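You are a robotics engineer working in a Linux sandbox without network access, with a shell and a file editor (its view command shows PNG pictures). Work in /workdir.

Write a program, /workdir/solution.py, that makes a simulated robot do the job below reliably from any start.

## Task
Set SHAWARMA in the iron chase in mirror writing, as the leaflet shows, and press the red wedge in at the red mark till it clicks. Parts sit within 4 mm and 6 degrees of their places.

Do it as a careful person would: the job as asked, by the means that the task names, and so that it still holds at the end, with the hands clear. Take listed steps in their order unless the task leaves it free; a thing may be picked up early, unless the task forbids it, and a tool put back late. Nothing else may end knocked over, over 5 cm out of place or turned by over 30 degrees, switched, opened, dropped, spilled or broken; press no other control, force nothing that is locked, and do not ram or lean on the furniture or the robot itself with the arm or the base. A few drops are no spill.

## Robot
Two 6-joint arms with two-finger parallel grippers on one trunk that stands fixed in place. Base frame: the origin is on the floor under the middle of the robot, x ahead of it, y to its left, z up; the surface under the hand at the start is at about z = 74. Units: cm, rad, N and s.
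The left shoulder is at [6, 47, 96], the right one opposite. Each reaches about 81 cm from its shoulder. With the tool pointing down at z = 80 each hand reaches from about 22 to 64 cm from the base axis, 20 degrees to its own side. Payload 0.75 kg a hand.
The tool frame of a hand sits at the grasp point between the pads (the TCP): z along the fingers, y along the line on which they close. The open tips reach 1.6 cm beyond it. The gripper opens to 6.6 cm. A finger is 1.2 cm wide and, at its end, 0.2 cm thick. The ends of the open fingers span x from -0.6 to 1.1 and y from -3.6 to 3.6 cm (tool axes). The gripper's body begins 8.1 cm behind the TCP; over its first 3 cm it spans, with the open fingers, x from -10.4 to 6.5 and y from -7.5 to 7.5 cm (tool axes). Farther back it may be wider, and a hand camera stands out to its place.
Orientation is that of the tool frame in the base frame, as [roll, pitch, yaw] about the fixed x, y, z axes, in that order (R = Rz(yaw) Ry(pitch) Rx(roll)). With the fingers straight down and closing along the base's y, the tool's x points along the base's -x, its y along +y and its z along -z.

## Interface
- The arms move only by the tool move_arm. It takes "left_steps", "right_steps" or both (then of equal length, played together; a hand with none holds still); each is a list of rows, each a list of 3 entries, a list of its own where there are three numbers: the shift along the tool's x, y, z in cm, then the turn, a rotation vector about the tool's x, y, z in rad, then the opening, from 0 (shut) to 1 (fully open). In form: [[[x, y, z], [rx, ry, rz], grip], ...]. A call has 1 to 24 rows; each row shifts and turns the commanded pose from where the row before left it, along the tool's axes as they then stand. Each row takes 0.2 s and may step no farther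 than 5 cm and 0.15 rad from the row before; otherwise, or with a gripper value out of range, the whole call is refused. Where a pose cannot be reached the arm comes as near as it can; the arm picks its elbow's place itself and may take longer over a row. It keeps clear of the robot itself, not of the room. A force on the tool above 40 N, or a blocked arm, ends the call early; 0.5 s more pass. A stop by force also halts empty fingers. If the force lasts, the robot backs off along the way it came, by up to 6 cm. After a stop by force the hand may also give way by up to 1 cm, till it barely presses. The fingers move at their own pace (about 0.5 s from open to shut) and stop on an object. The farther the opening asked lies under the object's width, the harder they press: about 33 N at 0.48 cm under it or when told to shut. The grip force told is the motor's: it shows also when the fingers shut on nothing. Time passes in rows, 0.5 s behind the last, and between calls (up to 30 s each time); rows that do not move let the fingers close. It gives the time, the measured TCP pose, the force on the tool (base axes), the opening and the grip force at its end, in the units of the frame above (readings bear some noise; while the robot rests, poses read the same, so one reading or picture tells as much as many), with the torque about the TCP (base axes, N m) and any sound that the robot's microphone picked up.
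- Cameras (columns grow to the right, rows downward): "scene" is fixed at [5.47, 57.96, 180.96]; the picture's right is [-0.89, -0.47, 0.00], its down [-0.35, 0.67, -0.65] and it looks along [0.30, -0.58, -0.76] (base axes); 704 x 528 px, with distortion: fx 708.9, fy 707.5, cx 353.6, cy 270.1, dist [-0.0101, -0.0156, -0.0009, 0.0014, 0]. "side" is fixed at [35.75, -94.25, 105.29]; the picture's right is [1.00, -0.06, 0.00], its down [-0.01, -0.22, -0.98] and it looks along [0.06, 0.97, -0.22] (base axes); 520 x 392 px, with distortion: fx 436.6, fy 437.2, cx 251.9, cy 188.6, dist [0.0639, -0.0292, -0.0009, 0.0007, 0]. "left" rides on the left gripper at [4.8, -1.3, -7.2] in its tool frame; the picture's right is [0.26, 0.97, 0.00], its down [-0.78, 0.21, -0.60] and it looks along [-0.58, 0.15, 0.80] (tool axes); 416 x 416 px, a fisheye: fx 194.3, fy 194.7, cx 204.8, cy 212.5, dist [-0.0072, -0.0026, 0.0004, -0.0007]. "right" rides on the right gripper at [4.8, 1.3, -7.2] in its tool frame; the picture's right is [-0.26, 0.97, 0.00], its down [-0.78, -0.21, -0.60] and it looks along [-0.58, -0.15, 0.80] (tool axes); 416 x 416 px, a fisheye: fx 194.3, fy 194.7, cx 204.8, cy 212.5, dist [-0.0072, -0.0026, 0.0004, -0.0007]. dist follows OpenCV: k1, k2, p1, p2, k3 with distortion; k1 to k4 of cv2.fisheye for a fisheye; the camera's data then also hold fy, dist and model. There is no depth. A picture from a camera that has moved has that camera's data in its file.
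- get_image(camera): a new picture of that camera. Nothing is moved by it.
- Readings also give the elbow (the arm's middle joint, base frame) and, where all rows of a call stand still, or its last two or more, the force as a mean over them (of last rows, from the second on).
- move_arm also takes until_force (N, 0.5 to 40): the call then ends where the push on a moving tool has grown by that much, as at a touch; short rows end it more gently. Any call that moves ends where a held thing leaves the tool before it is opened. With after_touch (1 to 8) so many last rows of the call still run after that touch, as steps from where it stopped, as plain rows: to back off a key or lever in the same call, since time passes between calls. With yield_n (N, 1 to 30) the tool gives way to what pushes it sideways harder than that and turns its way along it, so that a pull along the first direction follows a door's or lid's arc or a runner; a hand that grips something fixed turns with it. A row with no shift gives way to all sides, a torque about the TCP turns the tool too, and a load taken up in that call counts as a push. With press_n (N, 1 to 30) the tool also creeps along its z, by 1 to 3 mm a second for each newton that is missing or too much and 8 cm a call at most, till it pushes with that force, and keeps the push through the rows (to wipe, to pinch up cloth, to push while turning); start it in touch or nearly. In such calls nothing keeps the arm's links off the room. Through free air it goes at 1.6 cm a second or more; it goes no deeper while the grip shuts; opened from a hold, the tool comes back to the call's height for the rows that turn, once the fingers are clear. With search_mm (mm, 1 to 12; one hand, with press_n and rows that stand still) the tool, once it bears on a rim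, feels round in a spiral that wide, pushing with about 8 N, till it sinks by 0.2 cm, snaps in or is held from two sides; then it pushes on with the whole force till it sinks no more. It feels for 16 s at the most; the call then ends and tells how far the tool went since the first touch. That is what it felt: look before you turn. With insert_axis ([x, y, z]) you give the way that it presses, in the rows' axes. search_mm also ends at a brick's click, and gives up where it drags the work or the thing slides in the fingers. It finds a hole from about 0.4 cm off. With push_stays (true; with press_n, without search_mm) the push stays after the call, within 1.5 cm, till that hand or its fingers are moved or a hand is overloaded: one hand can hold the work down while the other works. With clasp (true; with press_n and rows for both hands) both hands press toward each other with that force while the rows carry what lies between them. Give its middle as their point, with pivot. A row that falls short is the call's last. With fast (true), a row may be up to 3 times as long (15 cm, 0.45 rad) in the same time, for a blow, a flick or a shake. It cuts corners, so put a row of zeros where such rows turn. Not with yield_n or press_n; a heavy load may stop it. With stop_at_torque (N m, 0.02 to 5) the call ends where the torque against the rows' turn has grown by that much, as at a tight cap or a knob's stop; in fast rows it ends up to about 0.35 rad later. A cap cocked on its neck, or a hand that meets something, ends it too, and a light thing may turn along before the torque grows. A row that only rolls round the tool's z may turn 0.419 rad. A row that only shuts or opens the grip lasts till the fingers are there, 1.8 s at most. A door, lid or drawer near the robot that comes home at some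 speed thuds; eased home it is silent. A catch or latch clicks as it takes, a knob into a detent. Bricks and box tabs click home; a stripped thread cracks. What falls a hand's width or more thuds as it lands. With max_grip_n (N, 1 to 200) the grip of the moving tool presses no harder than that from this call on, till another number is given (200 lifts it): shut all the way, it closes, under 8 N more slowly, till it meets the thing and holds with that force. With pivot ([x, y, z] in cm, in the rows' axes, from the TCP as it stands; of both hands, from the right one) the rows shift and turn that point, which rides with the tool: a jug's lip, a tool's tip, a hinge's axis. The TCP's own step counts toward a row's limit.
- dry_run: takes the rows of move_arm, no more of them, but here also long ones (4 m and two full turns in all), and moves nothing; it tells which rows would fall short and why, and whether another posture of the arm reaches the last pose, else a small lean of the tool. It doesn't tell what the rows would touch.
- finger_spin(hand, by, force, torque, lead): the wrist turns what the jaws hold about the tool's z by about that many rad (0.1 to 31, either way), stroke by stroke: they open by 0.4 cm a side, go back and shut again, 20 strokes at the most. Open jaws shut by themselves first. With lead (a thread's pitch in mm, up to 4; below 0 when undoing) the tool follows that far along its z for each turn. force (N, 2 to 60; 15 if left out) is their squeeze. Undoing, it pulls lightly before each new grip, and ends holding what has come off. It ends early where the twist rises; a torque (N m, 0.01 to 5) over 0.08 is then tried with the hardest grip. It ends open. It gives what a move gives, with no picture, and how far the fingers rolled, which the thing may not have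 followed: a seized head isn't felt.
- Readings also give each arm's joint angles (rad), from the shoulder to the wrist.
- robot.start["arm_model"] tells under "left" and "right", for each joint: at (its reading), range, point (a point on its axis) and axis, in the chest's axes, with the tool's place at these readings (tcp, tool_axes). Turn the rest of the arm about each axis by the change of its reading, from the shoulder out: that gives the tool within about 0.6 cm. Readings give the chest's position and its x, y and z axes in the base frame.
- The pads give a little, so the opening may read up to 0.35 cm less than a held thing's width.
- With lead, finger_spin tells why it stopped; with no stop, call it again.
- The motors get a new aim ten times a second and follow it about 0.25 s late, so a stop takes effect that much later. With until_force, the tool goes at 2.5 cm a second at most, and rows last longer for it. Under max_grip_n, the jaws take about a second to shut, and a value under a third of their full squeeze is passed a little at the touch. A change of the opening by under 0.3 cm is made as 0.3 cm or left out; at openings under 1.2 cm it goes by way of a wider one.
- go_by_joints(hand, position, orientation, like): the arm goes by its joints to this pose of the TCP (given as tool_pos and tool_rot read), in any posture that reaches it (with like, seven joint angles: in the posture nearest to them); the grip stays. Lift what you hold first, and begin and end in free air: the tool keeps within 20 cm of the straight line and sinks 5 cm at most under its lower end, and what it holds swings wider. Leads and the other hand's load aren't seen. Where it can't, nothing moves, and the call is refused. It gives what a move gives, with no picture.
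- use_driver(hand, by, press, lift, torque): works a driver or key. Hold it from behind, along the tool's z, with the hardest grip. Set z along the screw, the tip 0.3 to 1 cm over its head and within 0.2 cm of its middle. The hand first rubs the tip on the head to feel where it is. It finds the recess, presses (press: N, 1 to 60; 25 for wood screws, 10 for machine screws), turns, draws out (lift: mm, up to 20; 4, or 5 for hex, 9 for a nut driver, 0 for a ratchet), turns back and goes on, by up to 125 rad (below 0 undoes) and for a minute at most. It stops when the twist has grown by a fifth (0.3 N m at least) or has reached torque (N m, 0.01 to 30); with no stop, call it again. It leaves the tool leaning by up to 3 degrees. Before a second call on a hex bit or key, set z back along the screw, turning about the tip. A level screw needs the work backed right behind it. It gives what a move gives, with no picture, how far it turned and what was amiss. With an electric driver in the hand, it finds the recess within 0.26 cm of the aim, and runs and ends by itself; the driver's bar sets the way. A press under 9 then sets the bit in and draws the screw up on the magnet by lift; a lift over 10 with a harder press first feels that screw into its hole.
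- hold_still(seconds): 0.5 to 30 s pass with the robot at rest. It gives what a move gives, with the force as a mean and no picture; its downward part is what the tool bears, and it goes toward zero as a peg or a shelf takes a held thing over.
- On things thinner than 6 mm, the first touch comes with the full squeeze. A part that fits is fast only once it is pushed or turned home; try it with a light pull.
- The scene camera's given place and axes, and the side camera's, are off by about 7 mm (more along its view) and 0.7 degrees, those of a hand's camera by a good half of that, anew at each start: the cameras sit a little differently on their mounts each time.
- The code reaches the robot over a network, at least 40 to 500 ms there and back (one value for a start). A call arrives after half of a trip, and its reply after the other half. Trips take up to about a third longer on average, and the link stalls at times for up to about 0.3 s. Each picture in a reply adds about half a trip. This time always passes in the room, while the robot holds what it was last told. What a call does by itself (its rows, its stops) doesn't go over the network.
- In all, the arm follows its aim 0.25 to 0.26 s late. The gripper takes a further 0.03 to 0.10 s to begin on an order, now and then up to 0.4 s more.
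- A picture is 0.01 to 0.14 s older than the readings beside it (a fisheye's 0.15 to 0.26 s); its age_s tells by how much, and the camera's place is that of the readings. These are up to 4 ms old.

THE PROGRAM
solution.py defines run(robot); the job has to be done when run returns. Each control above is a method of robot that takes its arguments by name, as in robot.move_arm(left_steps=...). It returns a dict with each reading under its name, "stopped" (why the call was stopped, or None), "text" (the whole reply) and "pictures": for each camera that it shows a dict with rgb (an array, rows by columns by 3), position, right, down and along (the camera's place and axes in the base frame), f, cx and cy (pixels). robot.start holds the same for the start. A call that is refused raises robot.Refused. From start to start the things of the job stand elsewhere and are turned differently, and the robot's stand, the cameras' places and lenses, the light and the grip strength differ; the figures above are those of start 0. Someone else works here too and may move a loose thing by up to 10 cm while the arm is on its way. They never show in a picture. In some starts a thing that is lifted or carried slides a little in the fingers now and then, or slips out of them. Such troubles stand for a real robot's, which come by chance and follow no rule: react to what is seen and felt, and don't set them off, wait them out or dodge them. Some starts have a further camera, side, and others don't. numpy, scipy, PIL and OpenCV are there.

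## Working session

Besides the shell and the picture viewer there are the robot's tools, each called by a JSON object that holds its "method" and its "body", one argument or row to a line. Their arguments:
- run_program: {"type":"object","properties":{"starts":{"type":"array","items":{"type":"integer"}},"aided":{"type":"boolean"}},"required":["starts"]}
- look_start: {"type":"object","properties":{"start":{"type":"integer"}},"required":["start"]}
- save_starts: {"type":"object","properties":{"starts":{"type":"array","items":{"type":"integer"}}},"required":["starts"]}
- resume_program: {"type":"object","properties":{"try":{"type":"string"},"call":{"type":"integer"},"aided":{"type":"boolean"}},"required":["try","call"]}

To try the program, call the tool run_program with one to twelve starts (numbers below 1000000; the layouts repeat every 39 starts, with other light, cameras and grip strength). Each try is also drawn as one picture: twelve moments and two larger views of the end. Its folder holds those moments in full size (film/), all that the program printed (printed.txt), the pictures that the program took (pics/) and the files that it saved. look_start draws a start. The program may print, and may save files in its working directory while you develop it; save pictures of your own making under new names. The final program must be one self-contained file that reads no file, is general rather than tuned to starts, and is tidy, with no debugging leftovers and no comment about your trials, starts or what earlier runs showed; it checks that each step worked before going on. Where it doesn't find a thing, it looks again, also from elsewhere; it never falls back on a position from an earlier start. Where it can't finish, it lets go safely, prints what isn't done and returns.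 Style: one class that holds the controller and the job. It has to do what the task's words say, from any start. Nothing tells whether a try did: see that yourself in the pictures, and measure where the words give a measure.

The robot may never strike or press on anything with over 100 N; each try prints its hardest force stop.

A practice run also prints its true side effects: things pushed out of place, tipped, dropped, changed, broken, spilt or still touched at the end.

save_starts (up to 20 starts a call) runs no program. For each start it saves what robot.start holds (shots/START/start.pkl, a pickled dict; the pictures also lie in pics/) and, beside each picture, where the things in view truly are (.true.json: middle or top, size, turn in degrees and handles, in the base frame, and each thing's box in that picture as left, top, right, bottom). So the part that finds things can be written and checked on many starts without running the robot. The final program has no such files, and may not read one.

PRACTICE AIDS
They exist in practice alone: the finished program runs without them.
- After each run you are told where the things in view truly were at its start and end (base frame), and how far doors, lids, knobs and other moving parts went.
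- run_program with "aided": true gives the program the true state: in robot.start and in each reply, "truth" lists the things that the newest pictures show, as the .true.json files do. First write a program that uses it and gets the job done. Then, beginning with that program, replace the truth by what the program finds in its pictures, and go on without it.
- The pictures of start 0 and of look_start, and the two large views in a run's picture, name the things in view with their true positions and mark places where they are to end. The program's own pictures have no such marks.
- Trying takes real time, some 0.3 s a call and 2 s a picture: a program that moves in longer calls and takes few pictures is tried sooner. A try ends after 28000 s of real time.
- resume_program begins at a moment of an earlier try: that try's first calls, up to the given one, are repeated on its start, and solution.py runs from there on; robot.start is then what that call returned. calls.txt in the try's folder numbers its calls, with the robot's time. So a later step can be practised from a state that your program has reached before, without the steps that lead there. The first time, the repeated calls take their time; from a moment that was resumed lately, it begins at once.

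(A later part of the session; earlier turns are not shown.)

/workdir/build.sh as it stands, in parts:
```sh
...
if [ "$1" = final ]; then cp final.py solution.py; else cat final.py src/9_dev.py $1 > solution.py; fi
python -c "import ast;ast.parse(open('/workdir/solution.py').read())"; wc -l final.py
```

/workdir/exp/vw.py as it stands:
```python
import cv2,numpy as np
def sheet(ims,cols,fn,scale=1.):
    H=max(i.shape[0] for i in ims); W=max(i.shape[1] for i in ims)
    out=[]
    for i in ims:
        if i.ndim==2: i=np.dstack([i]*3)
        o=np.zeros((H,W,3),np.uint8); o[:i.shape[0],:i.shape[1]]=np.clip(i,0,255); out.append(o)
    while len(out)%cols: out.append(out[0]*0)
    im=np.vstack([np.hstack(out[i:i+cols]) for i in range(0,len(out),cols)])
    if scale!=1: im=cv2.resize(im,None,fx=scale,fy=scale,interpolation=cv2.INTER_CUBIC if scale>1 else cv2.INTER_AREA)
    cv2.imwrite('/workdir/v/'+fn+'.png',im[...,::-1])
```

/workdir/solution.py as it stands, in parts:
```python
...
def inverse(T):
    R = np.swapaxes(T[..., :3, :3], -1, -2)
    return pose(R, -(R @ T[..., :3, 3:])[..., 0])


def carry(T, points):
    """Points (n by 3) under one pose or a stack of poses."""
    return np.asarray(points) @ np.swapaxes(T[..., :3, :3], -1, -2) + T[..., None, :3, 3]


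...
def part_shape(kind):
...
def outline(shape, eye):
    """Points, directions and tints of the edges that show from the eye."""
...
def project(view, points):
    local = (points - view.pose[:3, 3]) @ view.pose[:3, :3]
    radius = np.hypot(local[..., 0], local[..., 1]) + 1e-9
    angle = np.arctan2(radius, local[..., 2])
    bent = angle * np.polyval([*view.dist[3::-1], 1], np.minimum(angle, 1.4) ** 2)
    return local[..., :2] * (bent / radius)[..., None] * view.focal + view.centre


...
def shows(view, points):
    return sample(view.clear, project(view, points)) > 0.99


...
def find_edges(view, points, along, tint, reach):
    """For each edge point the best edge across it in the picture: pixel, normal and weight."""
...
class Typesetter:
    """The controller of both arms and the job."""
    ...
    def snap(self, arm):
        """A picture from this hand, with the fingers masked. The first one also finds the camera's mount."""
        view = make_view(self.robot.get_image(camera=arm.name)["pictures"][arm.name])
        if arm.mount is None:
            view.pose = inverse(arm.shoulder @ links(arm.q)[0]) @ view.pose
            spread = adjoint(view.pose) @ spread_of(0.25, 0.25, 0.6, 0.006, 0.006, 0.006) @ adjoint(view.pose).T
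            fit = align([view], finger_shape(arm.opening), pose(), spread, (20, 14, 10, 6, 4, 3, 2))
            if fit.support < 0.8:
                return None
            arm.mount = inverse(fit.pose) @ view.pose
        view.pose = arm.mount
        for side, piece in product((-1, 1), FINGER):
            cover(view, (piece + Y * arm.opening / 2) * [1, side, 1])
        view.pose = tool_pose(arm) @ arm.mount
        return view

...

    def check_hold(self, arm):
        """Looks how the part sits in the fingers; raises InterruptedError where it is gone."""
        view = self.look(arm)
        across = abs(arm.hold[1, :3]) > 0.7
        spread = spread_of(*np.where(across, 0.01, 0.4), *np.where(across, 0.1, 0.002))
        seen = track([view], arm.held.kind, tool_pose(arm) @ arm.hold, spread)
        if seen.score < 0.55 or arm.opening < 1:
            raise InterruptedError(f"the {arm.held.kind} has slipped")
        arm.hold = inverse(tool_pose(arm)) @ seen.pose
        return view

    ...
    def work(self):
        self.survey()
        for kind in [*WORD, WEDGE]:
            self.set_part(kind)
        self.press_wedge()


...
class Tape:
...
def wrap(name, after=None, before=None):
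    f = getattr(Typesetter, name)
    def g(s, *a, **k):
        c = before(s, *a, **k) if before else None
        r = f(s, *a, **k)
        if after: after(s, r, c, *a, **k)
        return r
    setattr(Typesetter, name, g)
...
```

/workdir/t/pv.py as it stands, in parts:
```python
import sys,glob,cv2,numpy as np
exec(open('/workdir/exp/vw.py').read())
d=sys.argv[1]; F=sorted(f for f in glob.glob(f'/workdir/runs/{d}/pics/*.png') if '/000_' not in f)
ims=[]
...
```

{"method": "run_program", "body": {
  "starts": [5],
  "aided": true
}}

```text
start 5: the program ran to its end; ended at 938 s after 355 calls; force stops 0; side effects: none; picture: runs/009_start5/film.png
truly, at the start (base frame, cm): letter s block middle [38.8, 30.1, 75.1], turned 81.0 degrees; letter h block middle [54.2, -22.4, 75.7], turned 87.0 degrees; letter a block middle [43.7, -28.9, 76.3], turned -173.0 degrees; letter w block middle [34.1, 16.9, 76.3], turned 70.0 degrees; letter a block middle [51.0, 19.9, 76.3], turned -65.0 degrees; letter r block middle [34.4, -33.2, 76.3], turned -125.0 degrees; letter m block middle [49.2, -0.6, 76.3], turned 149.0 degrees; letter a block middle [22.5, 4.3, 76.3], turned 90.0 degrees; red wedge middle [46.3, -17.4, 77.1], turned -127.0 degrees; iron chase middle [38.5, -3.0, 76.3], turned -90.0 degrees; type kit board middle [35.5, -3.0, 74.6], turned -90.0 degrees; letter e block middle [25.5, -3.0, 76.3], turned -85.0 degrees; letter n block middle [43.0, 23.0, 76.3], turned -97.0 degrees; type leaflet middle [72.0, -7.6, 87.3], turned -92.0 degrees
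truly, at the end (base frame, cm): letter s block middle [38.5, -13.4, 77.5], turned 90.0 degrees; letter h block middle [38.5, -11.2, 77.5], turned 90.0 degrees; letter a block middle [38.6, -8.7, 77.5], turned -90.0 degrees; letter w block middle [38.5, -5.7, 77.5], turned -90.0 degrees; letter a block middle [38.5, -2.7, 77.5], turned -90.0 degrees; letter r block middle [38.5, -0.3, 77.5], turned -90.0 degrees; letter m block middle [38.5, 2.3, 77.5], turned -90.0 degrees; letter a block middle [22.5, 4.3, 76.3], turned 90.0 degrees; red wedge middle [46.3, -17.4, 77.1], turned -127.0 degrees; letter e block middle [25.5, -3.0, 76.3], turned -85.0 degrees; type kit board middle [35.5, -3.0, 74.6], turned -90.0 degrees; iron chase middle [38.5, -3.0, 76.3], turned -90.0 degrees; blue tape gun middle [34.9, 57.9, 76.9], turned 10.0 degrees; letter n block middle [43.0, 23.0, 76.3], turned -97.0 degrees; address label middle [53.0, 71.5, 81.5], turned -90.0 degrees; label feeder middle [55.6, 71.5, 77.7], turned -90.0 degrees
truly, parts that move: order carton right wall turns from 90 (shut) to 0 (open) degrees: 2 at the start, 2 to 2 on the way, 2 at the end; order carton right bottom flap turns from 90 (shut) to 0 (open) degrees: -0 at the start, -0 to -0 on the way, -0 at the end; order carton right top flap turns from 90 (shut) to 0 (open) degrees: -0 at the start, -0 to -0 on the way, -0 at the end
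 1240, in run
    try: Typesetter(t).work()
         ~~~~~~~~~~~~~~~~~~^^
  File "solution.py", line 1175, in work
    self.set_part(kind)
    ~~~~~~~~~~~~~^^^^^^
  File "solution.py", line 1167, in set_part
    raise RuntimeError(f"the {kind} could not be set")
RuntimeError: the A could not be set
```

```bash
cd /workdir; cut -c1-220 runs/009_start5/log.txt
```

```text
[5|0]   reg left 225 [-0.07  0.11  0.19]
[7|1]   reg left 202 [0.07 0.62 0.01]
[17|5]   reg right 247 [0.79 0.1  0.21]
[19|6]   reg right 191 [ 0.22  0.16 -0.  ]
[25|9] SURVEY leaflet [24.33 -3.67] -0.05 kit [array([38.61, -3.05, 75.18]), array([38.23, -2.79, 75.07])] 
     A@[-16.04   7.35   1.08] yaw90 t0 s0.94 
     W@[-4.46 20.14  1.08] yaw69 t0 s0.98 
     M@[10.74  2.28  1.08] yaw148 t0 s0.94 
     A@[12.66 22.91  1.08] yaw-65 t0 s0.97 
     N@[ 4.57 26.12  1.08] yaw83 t0 s0.97 
     S@[ 0.37 33.21 -0.12] yaw-98 t0 s0.96 
     E@[-12.99  -0.05   1.08] yaw-85 t0 s0.94 
     wedge@[  7.95 -14.46   1.08] yaw-127 t0 s0.85 
     A@[  5.32 -26.     1.08] yaw-173 t0 s0.96 
     R@[ -4.06 -30.29   1.08] yaw-126 t0 s0.96
[25|9] PLAN S S@[ 0.37 33.21 -0.12] yaw-98 t0 s0.96 left axis 1 tilt 40 reach 35.1   0.0s
[33|11]  pick True S@[ 0.25 33.08  0.01] yaw-99 t6 s0.95 moved [-0.11 -0.13 -0.  ] miss [-0.    0.01  0.01] 3.48
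[36|12]   reg left 114 [-0.01  0.04 -0.12]
[36|12]   hold [-0.08  0.01  0.16 -0.   -0.01 -0.  ] 0.89 at [-0.12 -9.88  5.39] [  8.7 -11.7  -2.1]
[37|12]   centre [-0.03  0.02  0.04] -> [-0.03  0.02  0.04] [ 0.19 -0.08 -0.22] reach 56.3
[43|13]   letgo at [  0.02 -10.38   2.79] [-4.8 10.8  4. ] -> S@[ -0.05 -10.33   2.53] yaw-90 t4 s0.94 seat [ -0.01 -10.37   2.27] chase [0. 0.]
[43|13]  insert True
[48|14]  notice gone [] new ['H@[ 16.23 -19.75  -0.09] yaw88 t24 s0.85 NF']
[51|15]   reg right 39 [ 0.22 -0.    0.03]
[55|16]   reg right 144 [0.04 0.16 0.06]
[55|16] EXAMINE H@[ 16.23 -19.75  -0.09] yaw88 t24 s0.85 NF -> ['H@[ 15.94 -19.45   0.45] yaw-93 t23 s0.92 NF X']
[55|16] PLAN H H@[ 15.94 -19.45   0.45] yaw-93 t23 s0.92 NF X right axis 0 tilt 3 reach 54.5 rest [ -4.   -22.87   2.51] 0.1s
[62|18]  pick True H@[ 15.82 -19.48   0.46] yaw-93 t22 s0.92 NF moved [-0.12 -0.03  0.  ] miss [0.19 0.09 0.23] 2.29
[66|19]   reg right 46 [-0.12  0.04 -0.02]
[66|19]   hold [ 0.01 -0.12 -0.16 -0.04 -0.   -0.  ] 0.80 at [ -4.17 -22.12   4.  ] [-5.  -2.7 -1.4]
[71|20]   letgo at [ -3.91 -22.01   1.15] [-0.7  0.6 -2.2] -> H@[ -3.91 -21.98   1.11] yaw-1 t1 s0.97 seat [-0.01 -8.13  2.27] chase [0. 0.]
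[71|20] PLAN H H@[ -3.91 -21.98   1.08] yaw-1 t0 s0.97 right axis 1 tilt 0 reach 36.1   0.0s
[77|22]  pick True H@[ -3.88 -22.05   1.1 ] yaw-1 t1 s0.94 moved [ 0.03 -0.07  0.  ] miss [-0.02  0.11  0.08] 3.48
[80|23]   hold [ 0.01  0.01  0.04 -0.   -0.01 -0.  ] 0.81 at [-0.01 -7.67  5.32] [-0.3 -0.3 -1.5]
[82|23]   centre [-0.04 -0.03  0.03] -> [-0.03 -0.03  0.05] [-0.04 -0.11  0.15] reach 48.4
[88|24]   letgo at [-0.03 -8.15  2.41] [2.3 3.4 0.7] -> H@[-0.03 -8.14  2.39] yaw-90 t1 s0.97 seat [ 0.   -8.13  2.27] chase [0. 0.]
[88|24]  insert True
[88|24] PLAN A A@[-16.04   7.35   1.08] yaw90 t0 s0.94 right axis 0 tilt 0 reach 53.9 rest [ -4.   -21.67   2.73] 0.1s
[94|26]  notice gone [] new []
[94|26]  pick False wedge@[  7.9  -14.5    1.08] yaw-128 t0 s0.00 moved [ 0.05 -0.04  0.  ] miss [0.01 0.09 2.09] 3.68
[94|26] PLAN A A@[  5.32 -26.     1.08] yaw-173 t0 s0.96 right axis 1 tilt 0 reach 41.9   0.0s
[101|28]  pick True A@[  5.28 -26.     1.05] yaw-174 t2 s0.93 moved [-0.04 -0.01  0.  ] miss [ 0.    0.05 -0.02] 3.48
[104|29]   hold [ 0.01 -0.    0.03  0.    0.01  0.  ] 0.89 at [ 0.13 -5.37  5.14] [-0.8 -0.7 -1.7]
[107|29]   centre [0.07 0.01 0.03] -> [-0.01  0.12  0.03] [ 0.26 -0.18  0.75] reach 51.1
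[113|30]   letgo at [ 0.02 -5.67  2.3 ] [ 3.6  6.  -1.4] -> A@[-0.04 -5.48  2.18] yaw-90 t8 s0.93 seat [ 0.   -5.65  2.27] chase [ 0. -0.]
[113|30]  insert True
[113|30] PLAN W W@[-4.46 20.14  1.08] yaw69 t0 s0.98 left axis 1 tilt 20 reach 44.9   0.1s
[122|32]  pick True W@[-4.47 19.98  1.19] yaw70 t1 s0.93 moved [-0.01 -0.16 -0.  ] miss [ 0.06 -0.09  0.05] 3.48
[126|33]   hold [ 0.05  0.01  0.06 -0.    0.01  0.  ] 0.76 at [ 0.09 -2.15  5.35] [ 1.3 -1.8 -1.5]
[128|33]   centre [-0.03 -0.09  0.05] -> [-0.   -0.08  0.07] [-0.07  0.    0.14] reach 54.9
[134|34]   letgo at [ 0.04 -2.61  2.57] [-1.5  2.9 -1.7] -> W@[ 0.07 -2.62  2.46] yaw-90 t1 s0.91 seat [ 0.   -2.47  2.27] chase [0.   0.01]
[134|34]  insert True
[134|34] PLAN A A@[12.66 22.91  1.08] yaw-65 t0 s0.97 left axis 1 tilt 15 reach 47.9   0.1s
[140|36]  pick True A@[12.6  22.99  1.2 ] yaw-65 t2 s0.91 moved [-0.06  0.08  0.  ] miss [ 0.03 -0.07  0.19] 3.48
[142|37]   hold [-0.01  0.   -0.    0.   -0.01  0.  ] 0.85 at [0.06 0.81 5.34] [-3.4  4.1 -2. ]
[143|37]   centre [-0.    0.02 -0.1 ] -> [-0.    0.02 -0.1 ] [0.07 0.17 0.1 ] reach 54.5
[149|38]   letgo at [0.03 0.31 2.44] [-6.3  9.8  0. ] -> A@[0.08 0.3  2.49] yaw-90 t2 s0.94 seat [0.01 0.39 2.27] chase [0.01 0.02]
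[149|38]  insert True
[149|38] PLAN R R@[ -4.06 -30.29   1.08] yaw-126 t0 s0.96 right axis 1 tilt 5 reach 29.3   0.1s
[158|40]  pick True R@[ -4.04 -30.29   1.15] yaw-125 t2 s0.91 moved [ 0.02  0.   -0.  ] miss [0.19 0.04 0.07] 3.48
[161|41]   hold [ 0.13  0.01  0.03  0.   -0.02 -0.  ] 0.86 at [0.04 2.96 5.56] [-6.4 -9.8 -1.1]
[163|41]   centre [ 0.16 -0.05 -0.2 ] -> [-0.   0.1  0. ] [-0.03  0.29  0.23] reach 55.2
[169|42]   letgo at [0.06 2.76 2.45] [ 7.2 10.8  0.2] -> R@[0.03 2.78 2.43] yaw-90 t2 s0.98 seat [0.01 2.76 2.27] chase [0.01 0.03]
[169|42]  insert True
[169|42] PLAN M M@[10.74  2.28  1.08] yaw148 t0 s0.94 left axis 1 tilt 25 reach 55.5 rest [-5.   20.    2.43] 0.2s
[178|44]  pick True M@[10.75  2.43  1.19] yaw149 t2 s0.89 moved [0.   0.15 0.  ] miss [ 0.06 -0.12  0.19] 3.48
[182|45]   hold [-0.03  0.    0.01 -0.    0.02  0.  ] 0.91 at [-6.03 19.97  4.07] [-3.1  2.4 -1.7]
[187|46]   letgo at [-6.03 20.    1.16] [-4.2  2.7  1.4] -> M@[-6.   19.95  1.17] yaw0 t2 s0.95 seat [0.01 5.38 2.27] chase [0.01 0.03]
[187|46] PLAN M M@[-6.   19.95  1.08] yaw0 t0 s0.95 left axis 1 tilt 5 reach 38.7   0.1s
[194|48]  pick True M@[-6.02 20.    1.1 ] yaw1 t2 s0.84 moved [-0.02  0.05 -0.  ] miss [-0.01  0.05 -0.02] 3.48
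[198|49]   hold [-0.01  0.    0.09 -0.    0.01 -0.  ] 0.80 at [-0.    5.75  5.56] [ 2.2 -2.9  0.6]
[200|49]   centre [-0.03  0.07 -0.25] -> [-0.    0.04 -0.25] [ 0.11 -0.08  0.22] reach 53.2
[206|50]   letgo at [0.05 5.38 2.39] [-3.9  5.4 -2.1] -> M@[0.07 5.33 2.47] yaw-90 t1 s0.89 seat [0.02 5.4  2.27] chase [0.01 0.05]
[206|50]  insert True
[209|51]  notice gone [] new []
[211|52]  notice gone [] new []
[213|53]  notice gone [] new []
[217|54]  notice gone [] new []
[219|55]  notice gone [] new ['A@[-15.95   7.25   1.08] yaw89 t0 s0.96']
[219|55] PLAN A A@[-15.95   7.25   1.08] yaw89 t0 s0.96 right axis 0 tilt 5 reach 54.4 rest [-14.     8.18   2.75] 0.1s
[224|57]  notice gone [] new []
[224|57]  pick False wedge@[  7.93 -14.29   1.08] yaw-127 t0 s0.00 moved [-0.1  -0.01  0.  ] miss [ 0.08 -0.14  2.07] 3.68
[227|58]  notice gone [] new ['A@[-16.05   7.36   1.08] yaw90 t0 s0.95']
[227|58] PLAN A A@[-16.05   7.36   1.08] yaw90 t0 s0.95 right axis 0 tilt 5 reach 54.5 rest [-14.     8.18   2.75] 0.1s
[232|60]  notice gone [] new []
[232|60]  pick False E@[-13.08  -0.16   1.15] yaw-86 t3 s0.91 moved [-0.01 -0.14  0.  ] miss [0.21 0.24 2.36] 3.68
[235|61]  notice gone [] new ['A@[-16.04   7.4    1.08] yaw90 t0 s0.95']
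[235|61] PLAN A A@[-16.04   7.4    1.08] yaw90 t0 s0.95 right axis 0 tilt 5 reach 54.6 rest [-14.     8.18   2.75] 0.1s
[240|63]  notice gone [] new []
[240|63]  pick False E@[-13.11  -0.15   1.04] yaw-86 t4 s0.91 moved [ 0.  -0.2  0. ] miss [ 0.13 -0.03  2.08] 3.68
[243|64]  notice gone [] new ['A@[-16.04   7.33   1.08] yaw90 t0 s0.94']
[243|64] PLAN A A@[-16.04   7.33   1.08] yaw90 t0 s0.94 right axis 0 tilt 5 reach 54.5 rest [-14.     8.18   2.75] 0.1s
[248|66]  notice gone [] new []
[248|66]  pick False E@[-13.09  -0.17   1.05] yaw-86 t4 s0.91 moved [ 0.01 -0.09  0.  ] miss [0.04 0.16 2.14] 3.68
[251|67]  notice gone [] new ['A@[-16.04   7.4    1.08] yaw90 t0 s0.95']
[251|67] PLAN A A@[-16.04   7.4    1.08] yaw90 t0 s0.95 right axis 0 tilt 5 reach 54.6 rest [-14.     8.18   2.75] 0.1s
[256|69]  notice gone [] new []
[256|69]  pick False E@[-13.08  -0.15   1.09] yaw-86 t3 s0.91 moved [-0.  -0.2  0. ] miss [0.08 0.05 2.39] 3.68
[259|70]  notice gone [] new ['A@[-16.04   7.32   1.08] yaw90 t0 s0.95']
[259|70] PLAN A A@[-16.04   7.32   1.08] yaw90 t0 s0.95 right axis 0 tilt 5 reach 54.5 rest [-14.     8.18   2.75] 0.1s
[264|72]  notice gone [] new []
[264|72]  pick False E@[-13.08  -0.11   1.13] yaw-86 t3 s0.91 moved [ 0.01 -0.13  0.  ] miss [0.11 0.21 2.23] 3.68
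[267|73]  notice gone [] new ['A@[-16.05   7.33   1.08] yaw90 t0 s0.95']
[267|73] PLAN A A@[-16.05   7.33   1.08] yaw90 t0 s0.95 right axis 0 tilt 5 reach 54.5 rest [-14.     8.18   2.75] 0.1s
[272|75]  notice gone [] new []
[272|75]  pick False E@[-13.11  -0.19   1.03] yaw-86 t4 s0.91 moved [-0.   -0.13  0.  ] miss [0.11 0.28 2.5 ] 3.68
[275|76]  notice gone [] new ['A@[-16.04   7.41   1.08] yaw90 t0 s0.95']
[275|76] PLAN A A@[-16.04   7.41   1.08] yaw90 t0 s0.95 right axis 0 tilt 5 reach 54.6 rest [-14.     8.18   2.75] 0.1s
[280|78]  notice gone [] new []
[280|78]  pick False E@[-13.07  -0.11   1.11] yaw-86 t3 s0.91 moved [-0.01 -0.21  0.  ] miss [ 0.06 -0.02  2.24] 3.68
[283|79]  notice gone [] new ['A@[-16.03   7.37   1.08] yaw90 t0 s0.95']
[283|79] PLAN A A@[-16.03   7.37   1.08] yaw90 t0 s0.95 right axis 0 tilt 5 reach 54.5 rest [-14.     8.18   2.75] 0.1s
[288|81]  notice gone [] new []
[288|81]  pick False E@[-13.07  -0.13   1.1 ] yaw-86 t3 s0.90 moved [-0.02 -0.15  0.  ] miss [-0.01 -0.05  2.17] 3.68
[291|82]  notice gone [] new ['A@[-16.03   7.4    1.08] yaw90 t0 s0.94']
[291|82] PLAN A A@[-16.03   7.4    1.08] yaw90 t0 s0.94 right axis 0 tilt 5 reach 54.6 rest [-14.     8.18   2.75] 0.1s
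[296|84]  notice gone [] new []
[296|84]  pick False E@[-13.08  -0.14   1.09] yaw-86 t4 s0.90 moved [-0.01 -0.2   0.  ] miss [0.09 0.15 2.1 ] 3.68
[299|85]  notice gone [] new ['A@[-16.04   7.32   1.08] yaw90 t0 s0.94', 'A@[ 1.88 -6.81  2.48] yaw-119 t93 s0.94 NF']
[299|85] PLAN A A@[-16.04   7.32   1.08] yaw90 t0 s0.94 right axis 0 tilt 5 reach 54.5 rest [-14.     8.18   2.75] 0.1s
[304|87]  notice gone [] new []
[304|87]  pick False A@[ 1.88 -6.81  2.48] yaw-119 t93 s0.00 NF moved [ 0.   -0.12  0.  ] miss [0.06 0.33 2.43] 3.68
[316|91] EXAMINE A@[ 1.88 -6.81  2.48] yaw-119 t93 s0.94 NF -> []
[318|92]  notice gone [] new ['A@[-16.03   7.39   1.08] yaw90 t0 s0.94']
[318|92] PLAN A A@[-16.03   7.39   1.08] yaw90 t0 s0.94 right axis 0 tilt 5 reach 54.6 rest [-14.     8.18   2.75] 0.1s
[323|94]  notice gone [] new []
[323|94]  pick False E@[-13.13  -0.14   1.05] yaw-87 t4 s0.91 moved [-0.02 -0.12  0.  ] miss [0.18 0.23 2.41] 3.68
[326|95]  notice gone [] new ['A@[-16.05   7.31   1.08] yaw90 t0 s0.95']
[326|95] PLAN A A@[-16.05   7.31   1.08] yaw90 t0 s0.95 right axis 0 tilt 5 reach 54.5 rest [-14.     8.18   2.75] 0.1s
[331|97]  notice gone [] new []
[331|97]  pick False E@[-13.1   -0.1    1.09] yaw-86 t3 s0.91 moved [-0.02 -0.06  0.  ] miss [0.06 0.18 2.22] 3.68
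[334|98]  notice gone [] new ['A@[-16.04   7.39   1.08] yaw90 t0 s0.95']
[334|98] PLAN A A@[-16.04   7.39   1.08] yaw90 t0 s0.95 right axis 0 tilt 5 reach 54.6 rest [-14.     8.18   2.75] 0.1s
[339|100]  notice gone [] new []
[339|100]  pick False E@[-13.09  -0.11   1.11] yaw-86 t3 s0.91 moved [-0.02 -0.15  0.  ] miss [0.01 0.06 2.44] 3.68
[342|101]  notice gone [] new ['A@[-16.03   7.39   1.08] yaw90 t0 s0.94']
[342|101] PLAN A A@[-16.03   7.39   1.08] yaw90 t0 s0.94 right axis 0 tilt 5 reach 54.6 rest [-14.     8.18   2.75] 0.1s
[347|103]  notice gone [] new []
[347|103]  pick False E@[-13.11  -0.12   1.06] yaw-86 t3 s0.90 moved [-0.02 -0.14  0.  ] miss [-0.03  0.13  2.18] 3.68
[350|104]  notice gone [] new ['A@[-16.04   7.41   1.08] yaw90 t0 s0.95']
[350|104] PLAN A A@[-16.04   7.41   1.08] yaw90 t0 s0.95 right axis 0 tilt 5 reach 54.6 rest [-14.     8.18   2.75] 0.1s
[355|106]  notice gone [] new []
[355|106]  pick False E@[-13.09  -0.09   1.07] yaw-86 t3 s0.91 moved [-0.01 -0.18  0.  ] miss [-0.02  0.26  2.38] 3.68
[355|106] Traceback (most recent call last):
  File "solution.py", line 1240, in run
    try: Typesetter(t).work()
         ~~~~~~~~~~~~~~~~~~^^
  File "solution.py", line 1175, in work
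    self.set_part(kind)
    ~~~~~~~~~~~~~^^^^^^
  File "solution.py", line 1167, in set_part
    raise RuntimeError(f"the {kind} could not be set")
RuntimeError: the A could not be set

[355|106] END cpu 36 real 514
```

```bash
cd /workdir; cat > t/replay.py <<'E'
"""usage: exec'd; replay(run) -> (job, views); replies come from the tape whatever is asked"""
import os,glob,sys
os.environ['DEVLOG']='/tmp/replay.txt'
exec(open(os.environ.get('SRC','/workdir/solution.py')).read()); exec(open('/workdir/exp/vw.py').read())
def load(d):
    start,tape,moves=pickle.load(open(f'/workdir/runs/{d}/tape.pkl','rb'))[:3]
    F=sorted((f for f in glob.glob(f'/workdir/runs/{d}/pics/*.png') if '/000_' not in f),key=lambda f:int(f.split('/')[-1].split('_')[0]))
    return start,tape,F
class Fake:
    class Refused(Exception): pass
    def __init__(s,d,upto): s.start,s.tape,s.F=load(d); s.i=0; s.k=0; s.upto=upto
    def __getattr__(s,n):
        def f(**k):
            if s.i>=min(len(s.tape),s.upto): raise KeyboardInterrupt
            m,r=s.tape[s.i]; s.i+=1
            if m!=n: print('diverged at',s.i,m,n); raise KeyboardInterrupt
            if isinstance(r,str): raise s.Refused(r)
            if n=='get_image':
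                for p in r['pictures'].values(): p['rgb']=cv2.imread(s.F[s.k])[...,::-1]
                s.k+=1
            return r
        return f
VIEWS=[]
wrap('snap',lambda s,r,c,arm:VIEWS.append(r))
def replay(d,upto=9999):
    VIEWS.clear(); TAPE.clear(); NP[0]=0; s=Typesetter(Tape(Fake(d,upto)))
    try: s.work()
    except KeyboardInterrupt: pass
    except RuntimeError as e: print(e)
    return s,VIEWS
def overlay(v,shape,T,half=60,size=400,txt=''):
    c=project(v,T[:3,3]).astype(int) if half<200 else np.array([208,208]); k=size/2/half
    im=np.pad(v.image*(.75+.25*v.clear[...,None]),((half,half),(half,half),(0,0)))[c[1]:c[1]+2*half,c[0]:c[0]+2*half]
    im=cv2.resize(im,(size,size),interpolation=cv2.INTER_CUBIC).clip(0,255).astype(np.uint8)
    P,t,w=outline(shape,(inverse(T)@v.pose)[:3,3]); P=carry(T,P); px,n,wt=find_edges(v,P,t@T[:3,:3].T,w,2); uv=project(v,P)
    for u,ok,sh in zip(uv,(wt>.2)&(abs(((px-uv)*n).sum(1))<1.2),shows(v,P)):
        if sh: cv2.circle(im,tuple(((u-c+half+.5)*k).astype(int).tolist()),1,(0,255,0) if ok else (0,80,255),-1)
    cv2.putText(im,txt,(2,14),0,.5,(255,255,255),1)
    return im
E
cat > t/r1.py <<'E'
exec(open('t/replay.py').read())
T_=[]
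_t=track
def track(views,kind,guess,*a):
    r=_t(views,kind,guess,*a)
    if sys._getframe(1).f_code.co_name in('pick','check_hold','let_go'): T_.append((NP[0]-1,views[-1],r))
    return r
s,V=replay('009_start5',230)
sheet([overlay(v,part_shape(r.kind),r.pose,txt=f'{i} {r.score:.2f} {r.read}') for i,v,r in T_ if i in (12,13,23,25,26,30,33,49)],4,'s')
E
python t/r1.py
```

```text
(no output)
```

View /workdir/v/s.png

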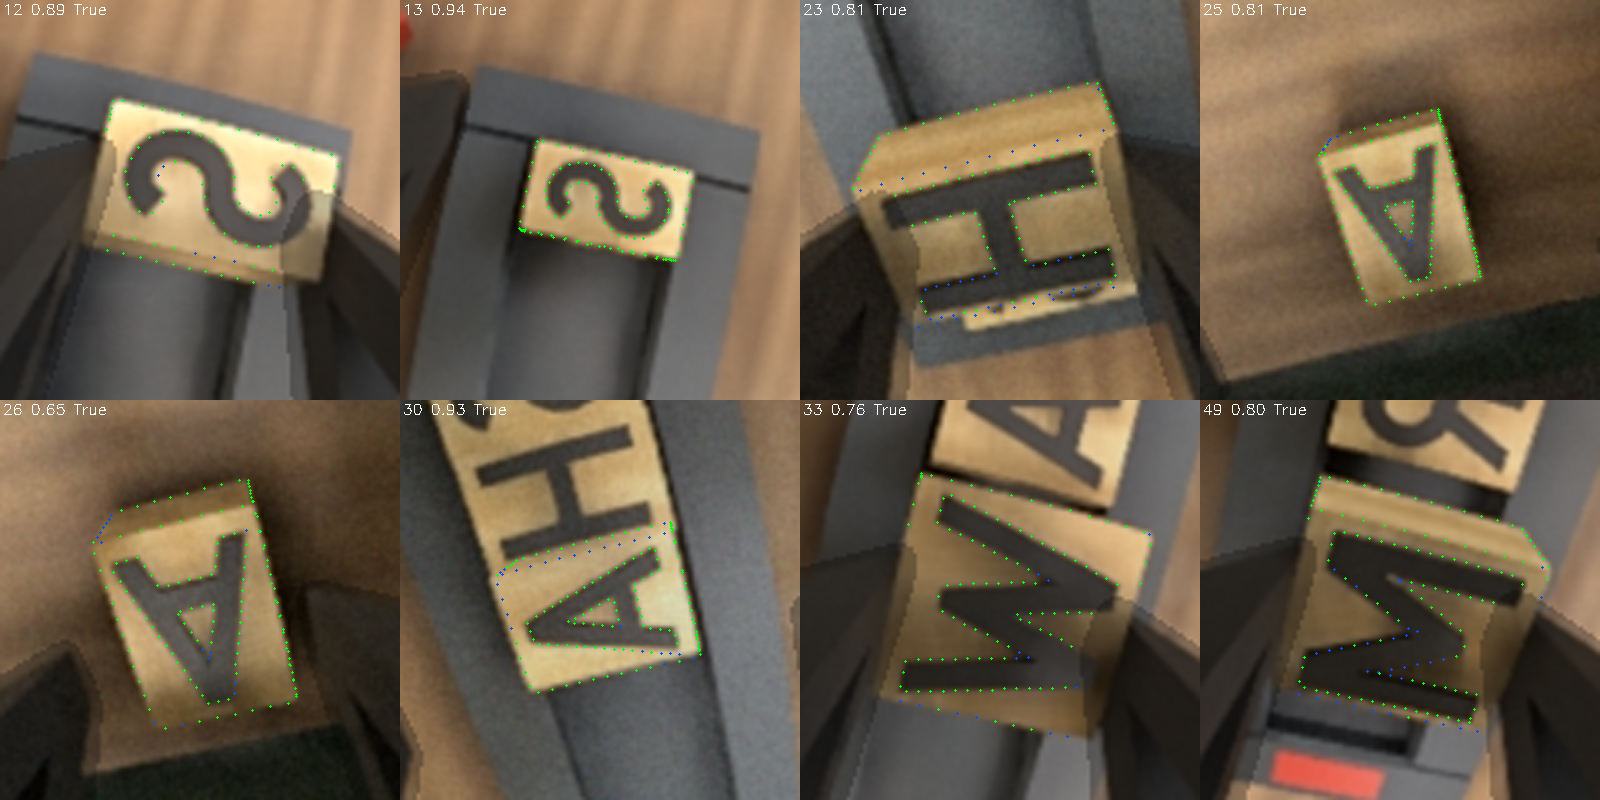

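```bash
cd /workdir; ls; wc -l src/*.py; cat build.sh; cat src/1_geo.py
```

```text
build.sh
exp
final.py
pics
runs
shots
solution.py
src
start0
summ.py
t
v
  129 src/1_geo.py
  419 src/2_see.py
  185 src/3_arm.py
  455 src/4_job.py
   58 src/9_dev.py
 1246 total
#!/bin/bash
cd /workdir; cat src/1_geo.py src/2_see.py src/3_arm.py src/4_job.py > final.py
if [ "$1" = final ]; then cp final.py solution.py; else cat final.py src/9_dev.py $1 > solution.py; fi
python -c "import ast;ast.parse(open('/workdir/solution.py').read())"; wc -l final.py
"""Sets SHAWARMA in the iron chase and locks it with the red wedge.

Places are in the kit's frame (cm, rad): its origin lies on the board under the middle of the chase,
y runs along the channel toward the red mark, and z is up. Each hand picture is fitted to the edges of
board and chase, which also teaches each arm how its true pose differs from its readings.
"""
from functools import lru_cache
from itertools import product
from types import SimpleNamespace as Record

import cv2
import numpy as np
from scipy.optimize import least_squares
from scipy.spatial import ConvexHull
from scipy.spatial.transform import Rotation

WORD = "SHAWARMA"
WEDGE, BLANKS = "wedge", {"narrow block": 2.15, "middling block": 2.6, "wide block": 3.2}
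WIDTH = {"S": 2.0, "H": 2.4, "A": 2.6, "W": 3.4, "R": 2.2, "M": 3.0, "E": 1.8, "N": 2.8, WEDGE: 1.6, **BLANKS}
LENGTH, BODY, RELIEF = 3.6, 2.15, 0.15
KNOB, WEDGE_TOP = (1.15, 2.64), 3.8
BOARD = np.array([[-20.0, -31.0, -1.2], [14.0, 31.0, 0.0]])
CHASE = np.array([[-3.73, -13.09, 0.0], [3.73, 13.09, 2.23]])
CHANNEL = np.array([[-1.88, -11.37, 1.2], [1.88, 11.37, 2.3]])
MARK = np.array([[-1.43, 11.70, 2.22], [1.43, 12.78, 2.24]])
TABLE, FLOOR, RIM = BOARD[0, 2], CHANNEL[0, 2], CHANNEL[1, 2]
TABLE_HEIGHT = 74.0

UPPER_ARM, FOREARM, HAND = np.array([5.955, 0.0, 30.0]), 30.0, 19.974
JOINT_RANGE = np.array([[-3.05, -1.81, 0.04, -3.05, -1.83, -3.05], [3.05, 1.22, 3.10, 3.05, 2.19, 3.05]])
FINGER = ([[0.82, 0, 1.6], [0.82, 0.2, 1.6], [-0.15, 0, 1.6], [-0.15, 0.2, 1.6],
           [-2.7, 0.7, -5.4], [-2.7, 2.6, -5.4], [2, 2.6, -4], [2, 0.55, -4]],
          [[x, y, z] for x, z in ((2, -4), (2.75, -4.4), (2.95, -5), (2.4, -6.2), (-2.7, -5.4)) for y in (0.6, 2.9)])
X, Y, Z = np.eye(3)


# Poses and kinematics

def turn(axis, angle):
    """Rotations about coordinate axis 0, 1 or 2."""
    i, j = (axis + 1) % 3, (axis + 2) % 3
    R = np.zeros(np.shape(angle) + (3, 3))
    R[..., axis, axis] = 1
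    R[..., i, i] = R[..., j, j] = np.cos(angle)
    R[..., j, i], R[..., i, j] = np.sin(angle), -np.sin(angle)
    return R


def pose(R=np.eye(3), p=(0, 0, 0)):
    T = np.zeros(np.broadcast_shapes(R.shape[:-2], np.shape(p)[:-1]) + (4, 4))
    T[..., :3, :3], T[..., :3, 3], T[..., 3, 3] = R, p, 1
    return T


def shift(p):
    return pose(p=p)


def inverse(T):
    R = np.swapaxes(T[..., :3, :3], -1, -2)
    return pose(R, -(R @ T[..., :3, 3:])[..., 0])


def carry(T, points):
    """Points (n by 3) under one pose or a stack of poses."""
    return np.asarray(points) @ np.swapaxes(T[..., :3, :3], -1, -2) + T[..., None, :3, 3]


def from_twist(twist):
    return pose(Rotation.from_rotvec(twist[3:]).as_matrix(), twist[:3])


def twist_between(A, B):
    """Shift and rotation vector, in the axes of A, that lead to B."""
    D = inverse(A) @ B
    return np.r_[D[:3, 3], Rotation.from_matrix(D[:3, :3]).as_rotvec()]


def norm(v):
    return np.linalg.norm(v, axis=-1)


def unit(v):
    return v / (norm(v)[..., None] + 1e-12)


def corners(box):
    return np.array(list(product(*np.transpose(box))), float)


def square(count, step):
    """A level grid of points, count steps to each side of the origin."""
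    x, y = np.meshgrid(*[np.arange(-count, count + 1) * step] * 2)
    return np.dstack([x, y, 0 * x])


def heading(v):
    return np.arctan2(v[..., 1], v[..., 0])


def links(q):
    """The tool's pose from the shoulder, and each joint's axis and a point on it."""
    waist = turn(2, q[0])
    upper = waist @ turn(1, q[1])
    fore = upper @ turn(1, q[2] - np.pi / 2) @ turn(0, q[3])
    R = fore @ turn(1, q[4]) @ turn(0, q[5]) @ turn(1, np.pi / 2)
    elbow = upper @ UPPER_ARM
    wrist = elbow + FOREARM * fore[:, 0]
    axes = np.array([Z, waist[:, 1], waist[:, 1], fore[:, 0], fore[:, 1], R[:, 2]])
    return pose(R, wrist + HAND * R[:, 2]), axes, np.array([0 * Z, 0 * Z, elbow, wrist, wrist, wrist])


def levers(q):
    """How the tool point moves with each joint (6 by 3)."""
    tool, axes, points = links(q)
    return np.cross(axes, tool[:3, 3] - points)


def solve_joints(T):
    """Joint angles for tool poses given from the shoulder; the arm is straight where it falls short."""
    wrist = T[..., :3, 3] - HAND * T[..., :3, 2]
    reach, upper = norm(wrist), norm(UPPER_ARM)
    rise = np.arcsin(wrist[..., 2] / reach)
    at_shoulder = np.arccos(np.clip((upper ** 2 + reach ** 2 - FOREARM ** 2) / (2 * upper * reach), -1, 1))
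    dip = np.arccos(np.clip((FOREARM ** 2 + reach ** 2 - upper ** 2) / (2 * FOREARM * reach), -1, 1)) - rise
    shoulder = np.arctan2(UPPER_ARM[2], UPPER_ARM[0]) - rise - at_shoulder
    M = turn(1, -dip) @ turn(2, -heading(wrist)) @ T[..., :3, :3] @ turn(1, -np.pi / 2)
    return np.stack([heading(wrist), shoulder, dip - shoulder + np.pi / 2, np.arctan2(M[..., 1, 0], -M[..., 2, 0]),
                     np.arccos(np.clip(M[..., 0, 0], -1, 1)), np.arctan2(M[..., 0, 1], M[..., 0, 2])], -1)
```

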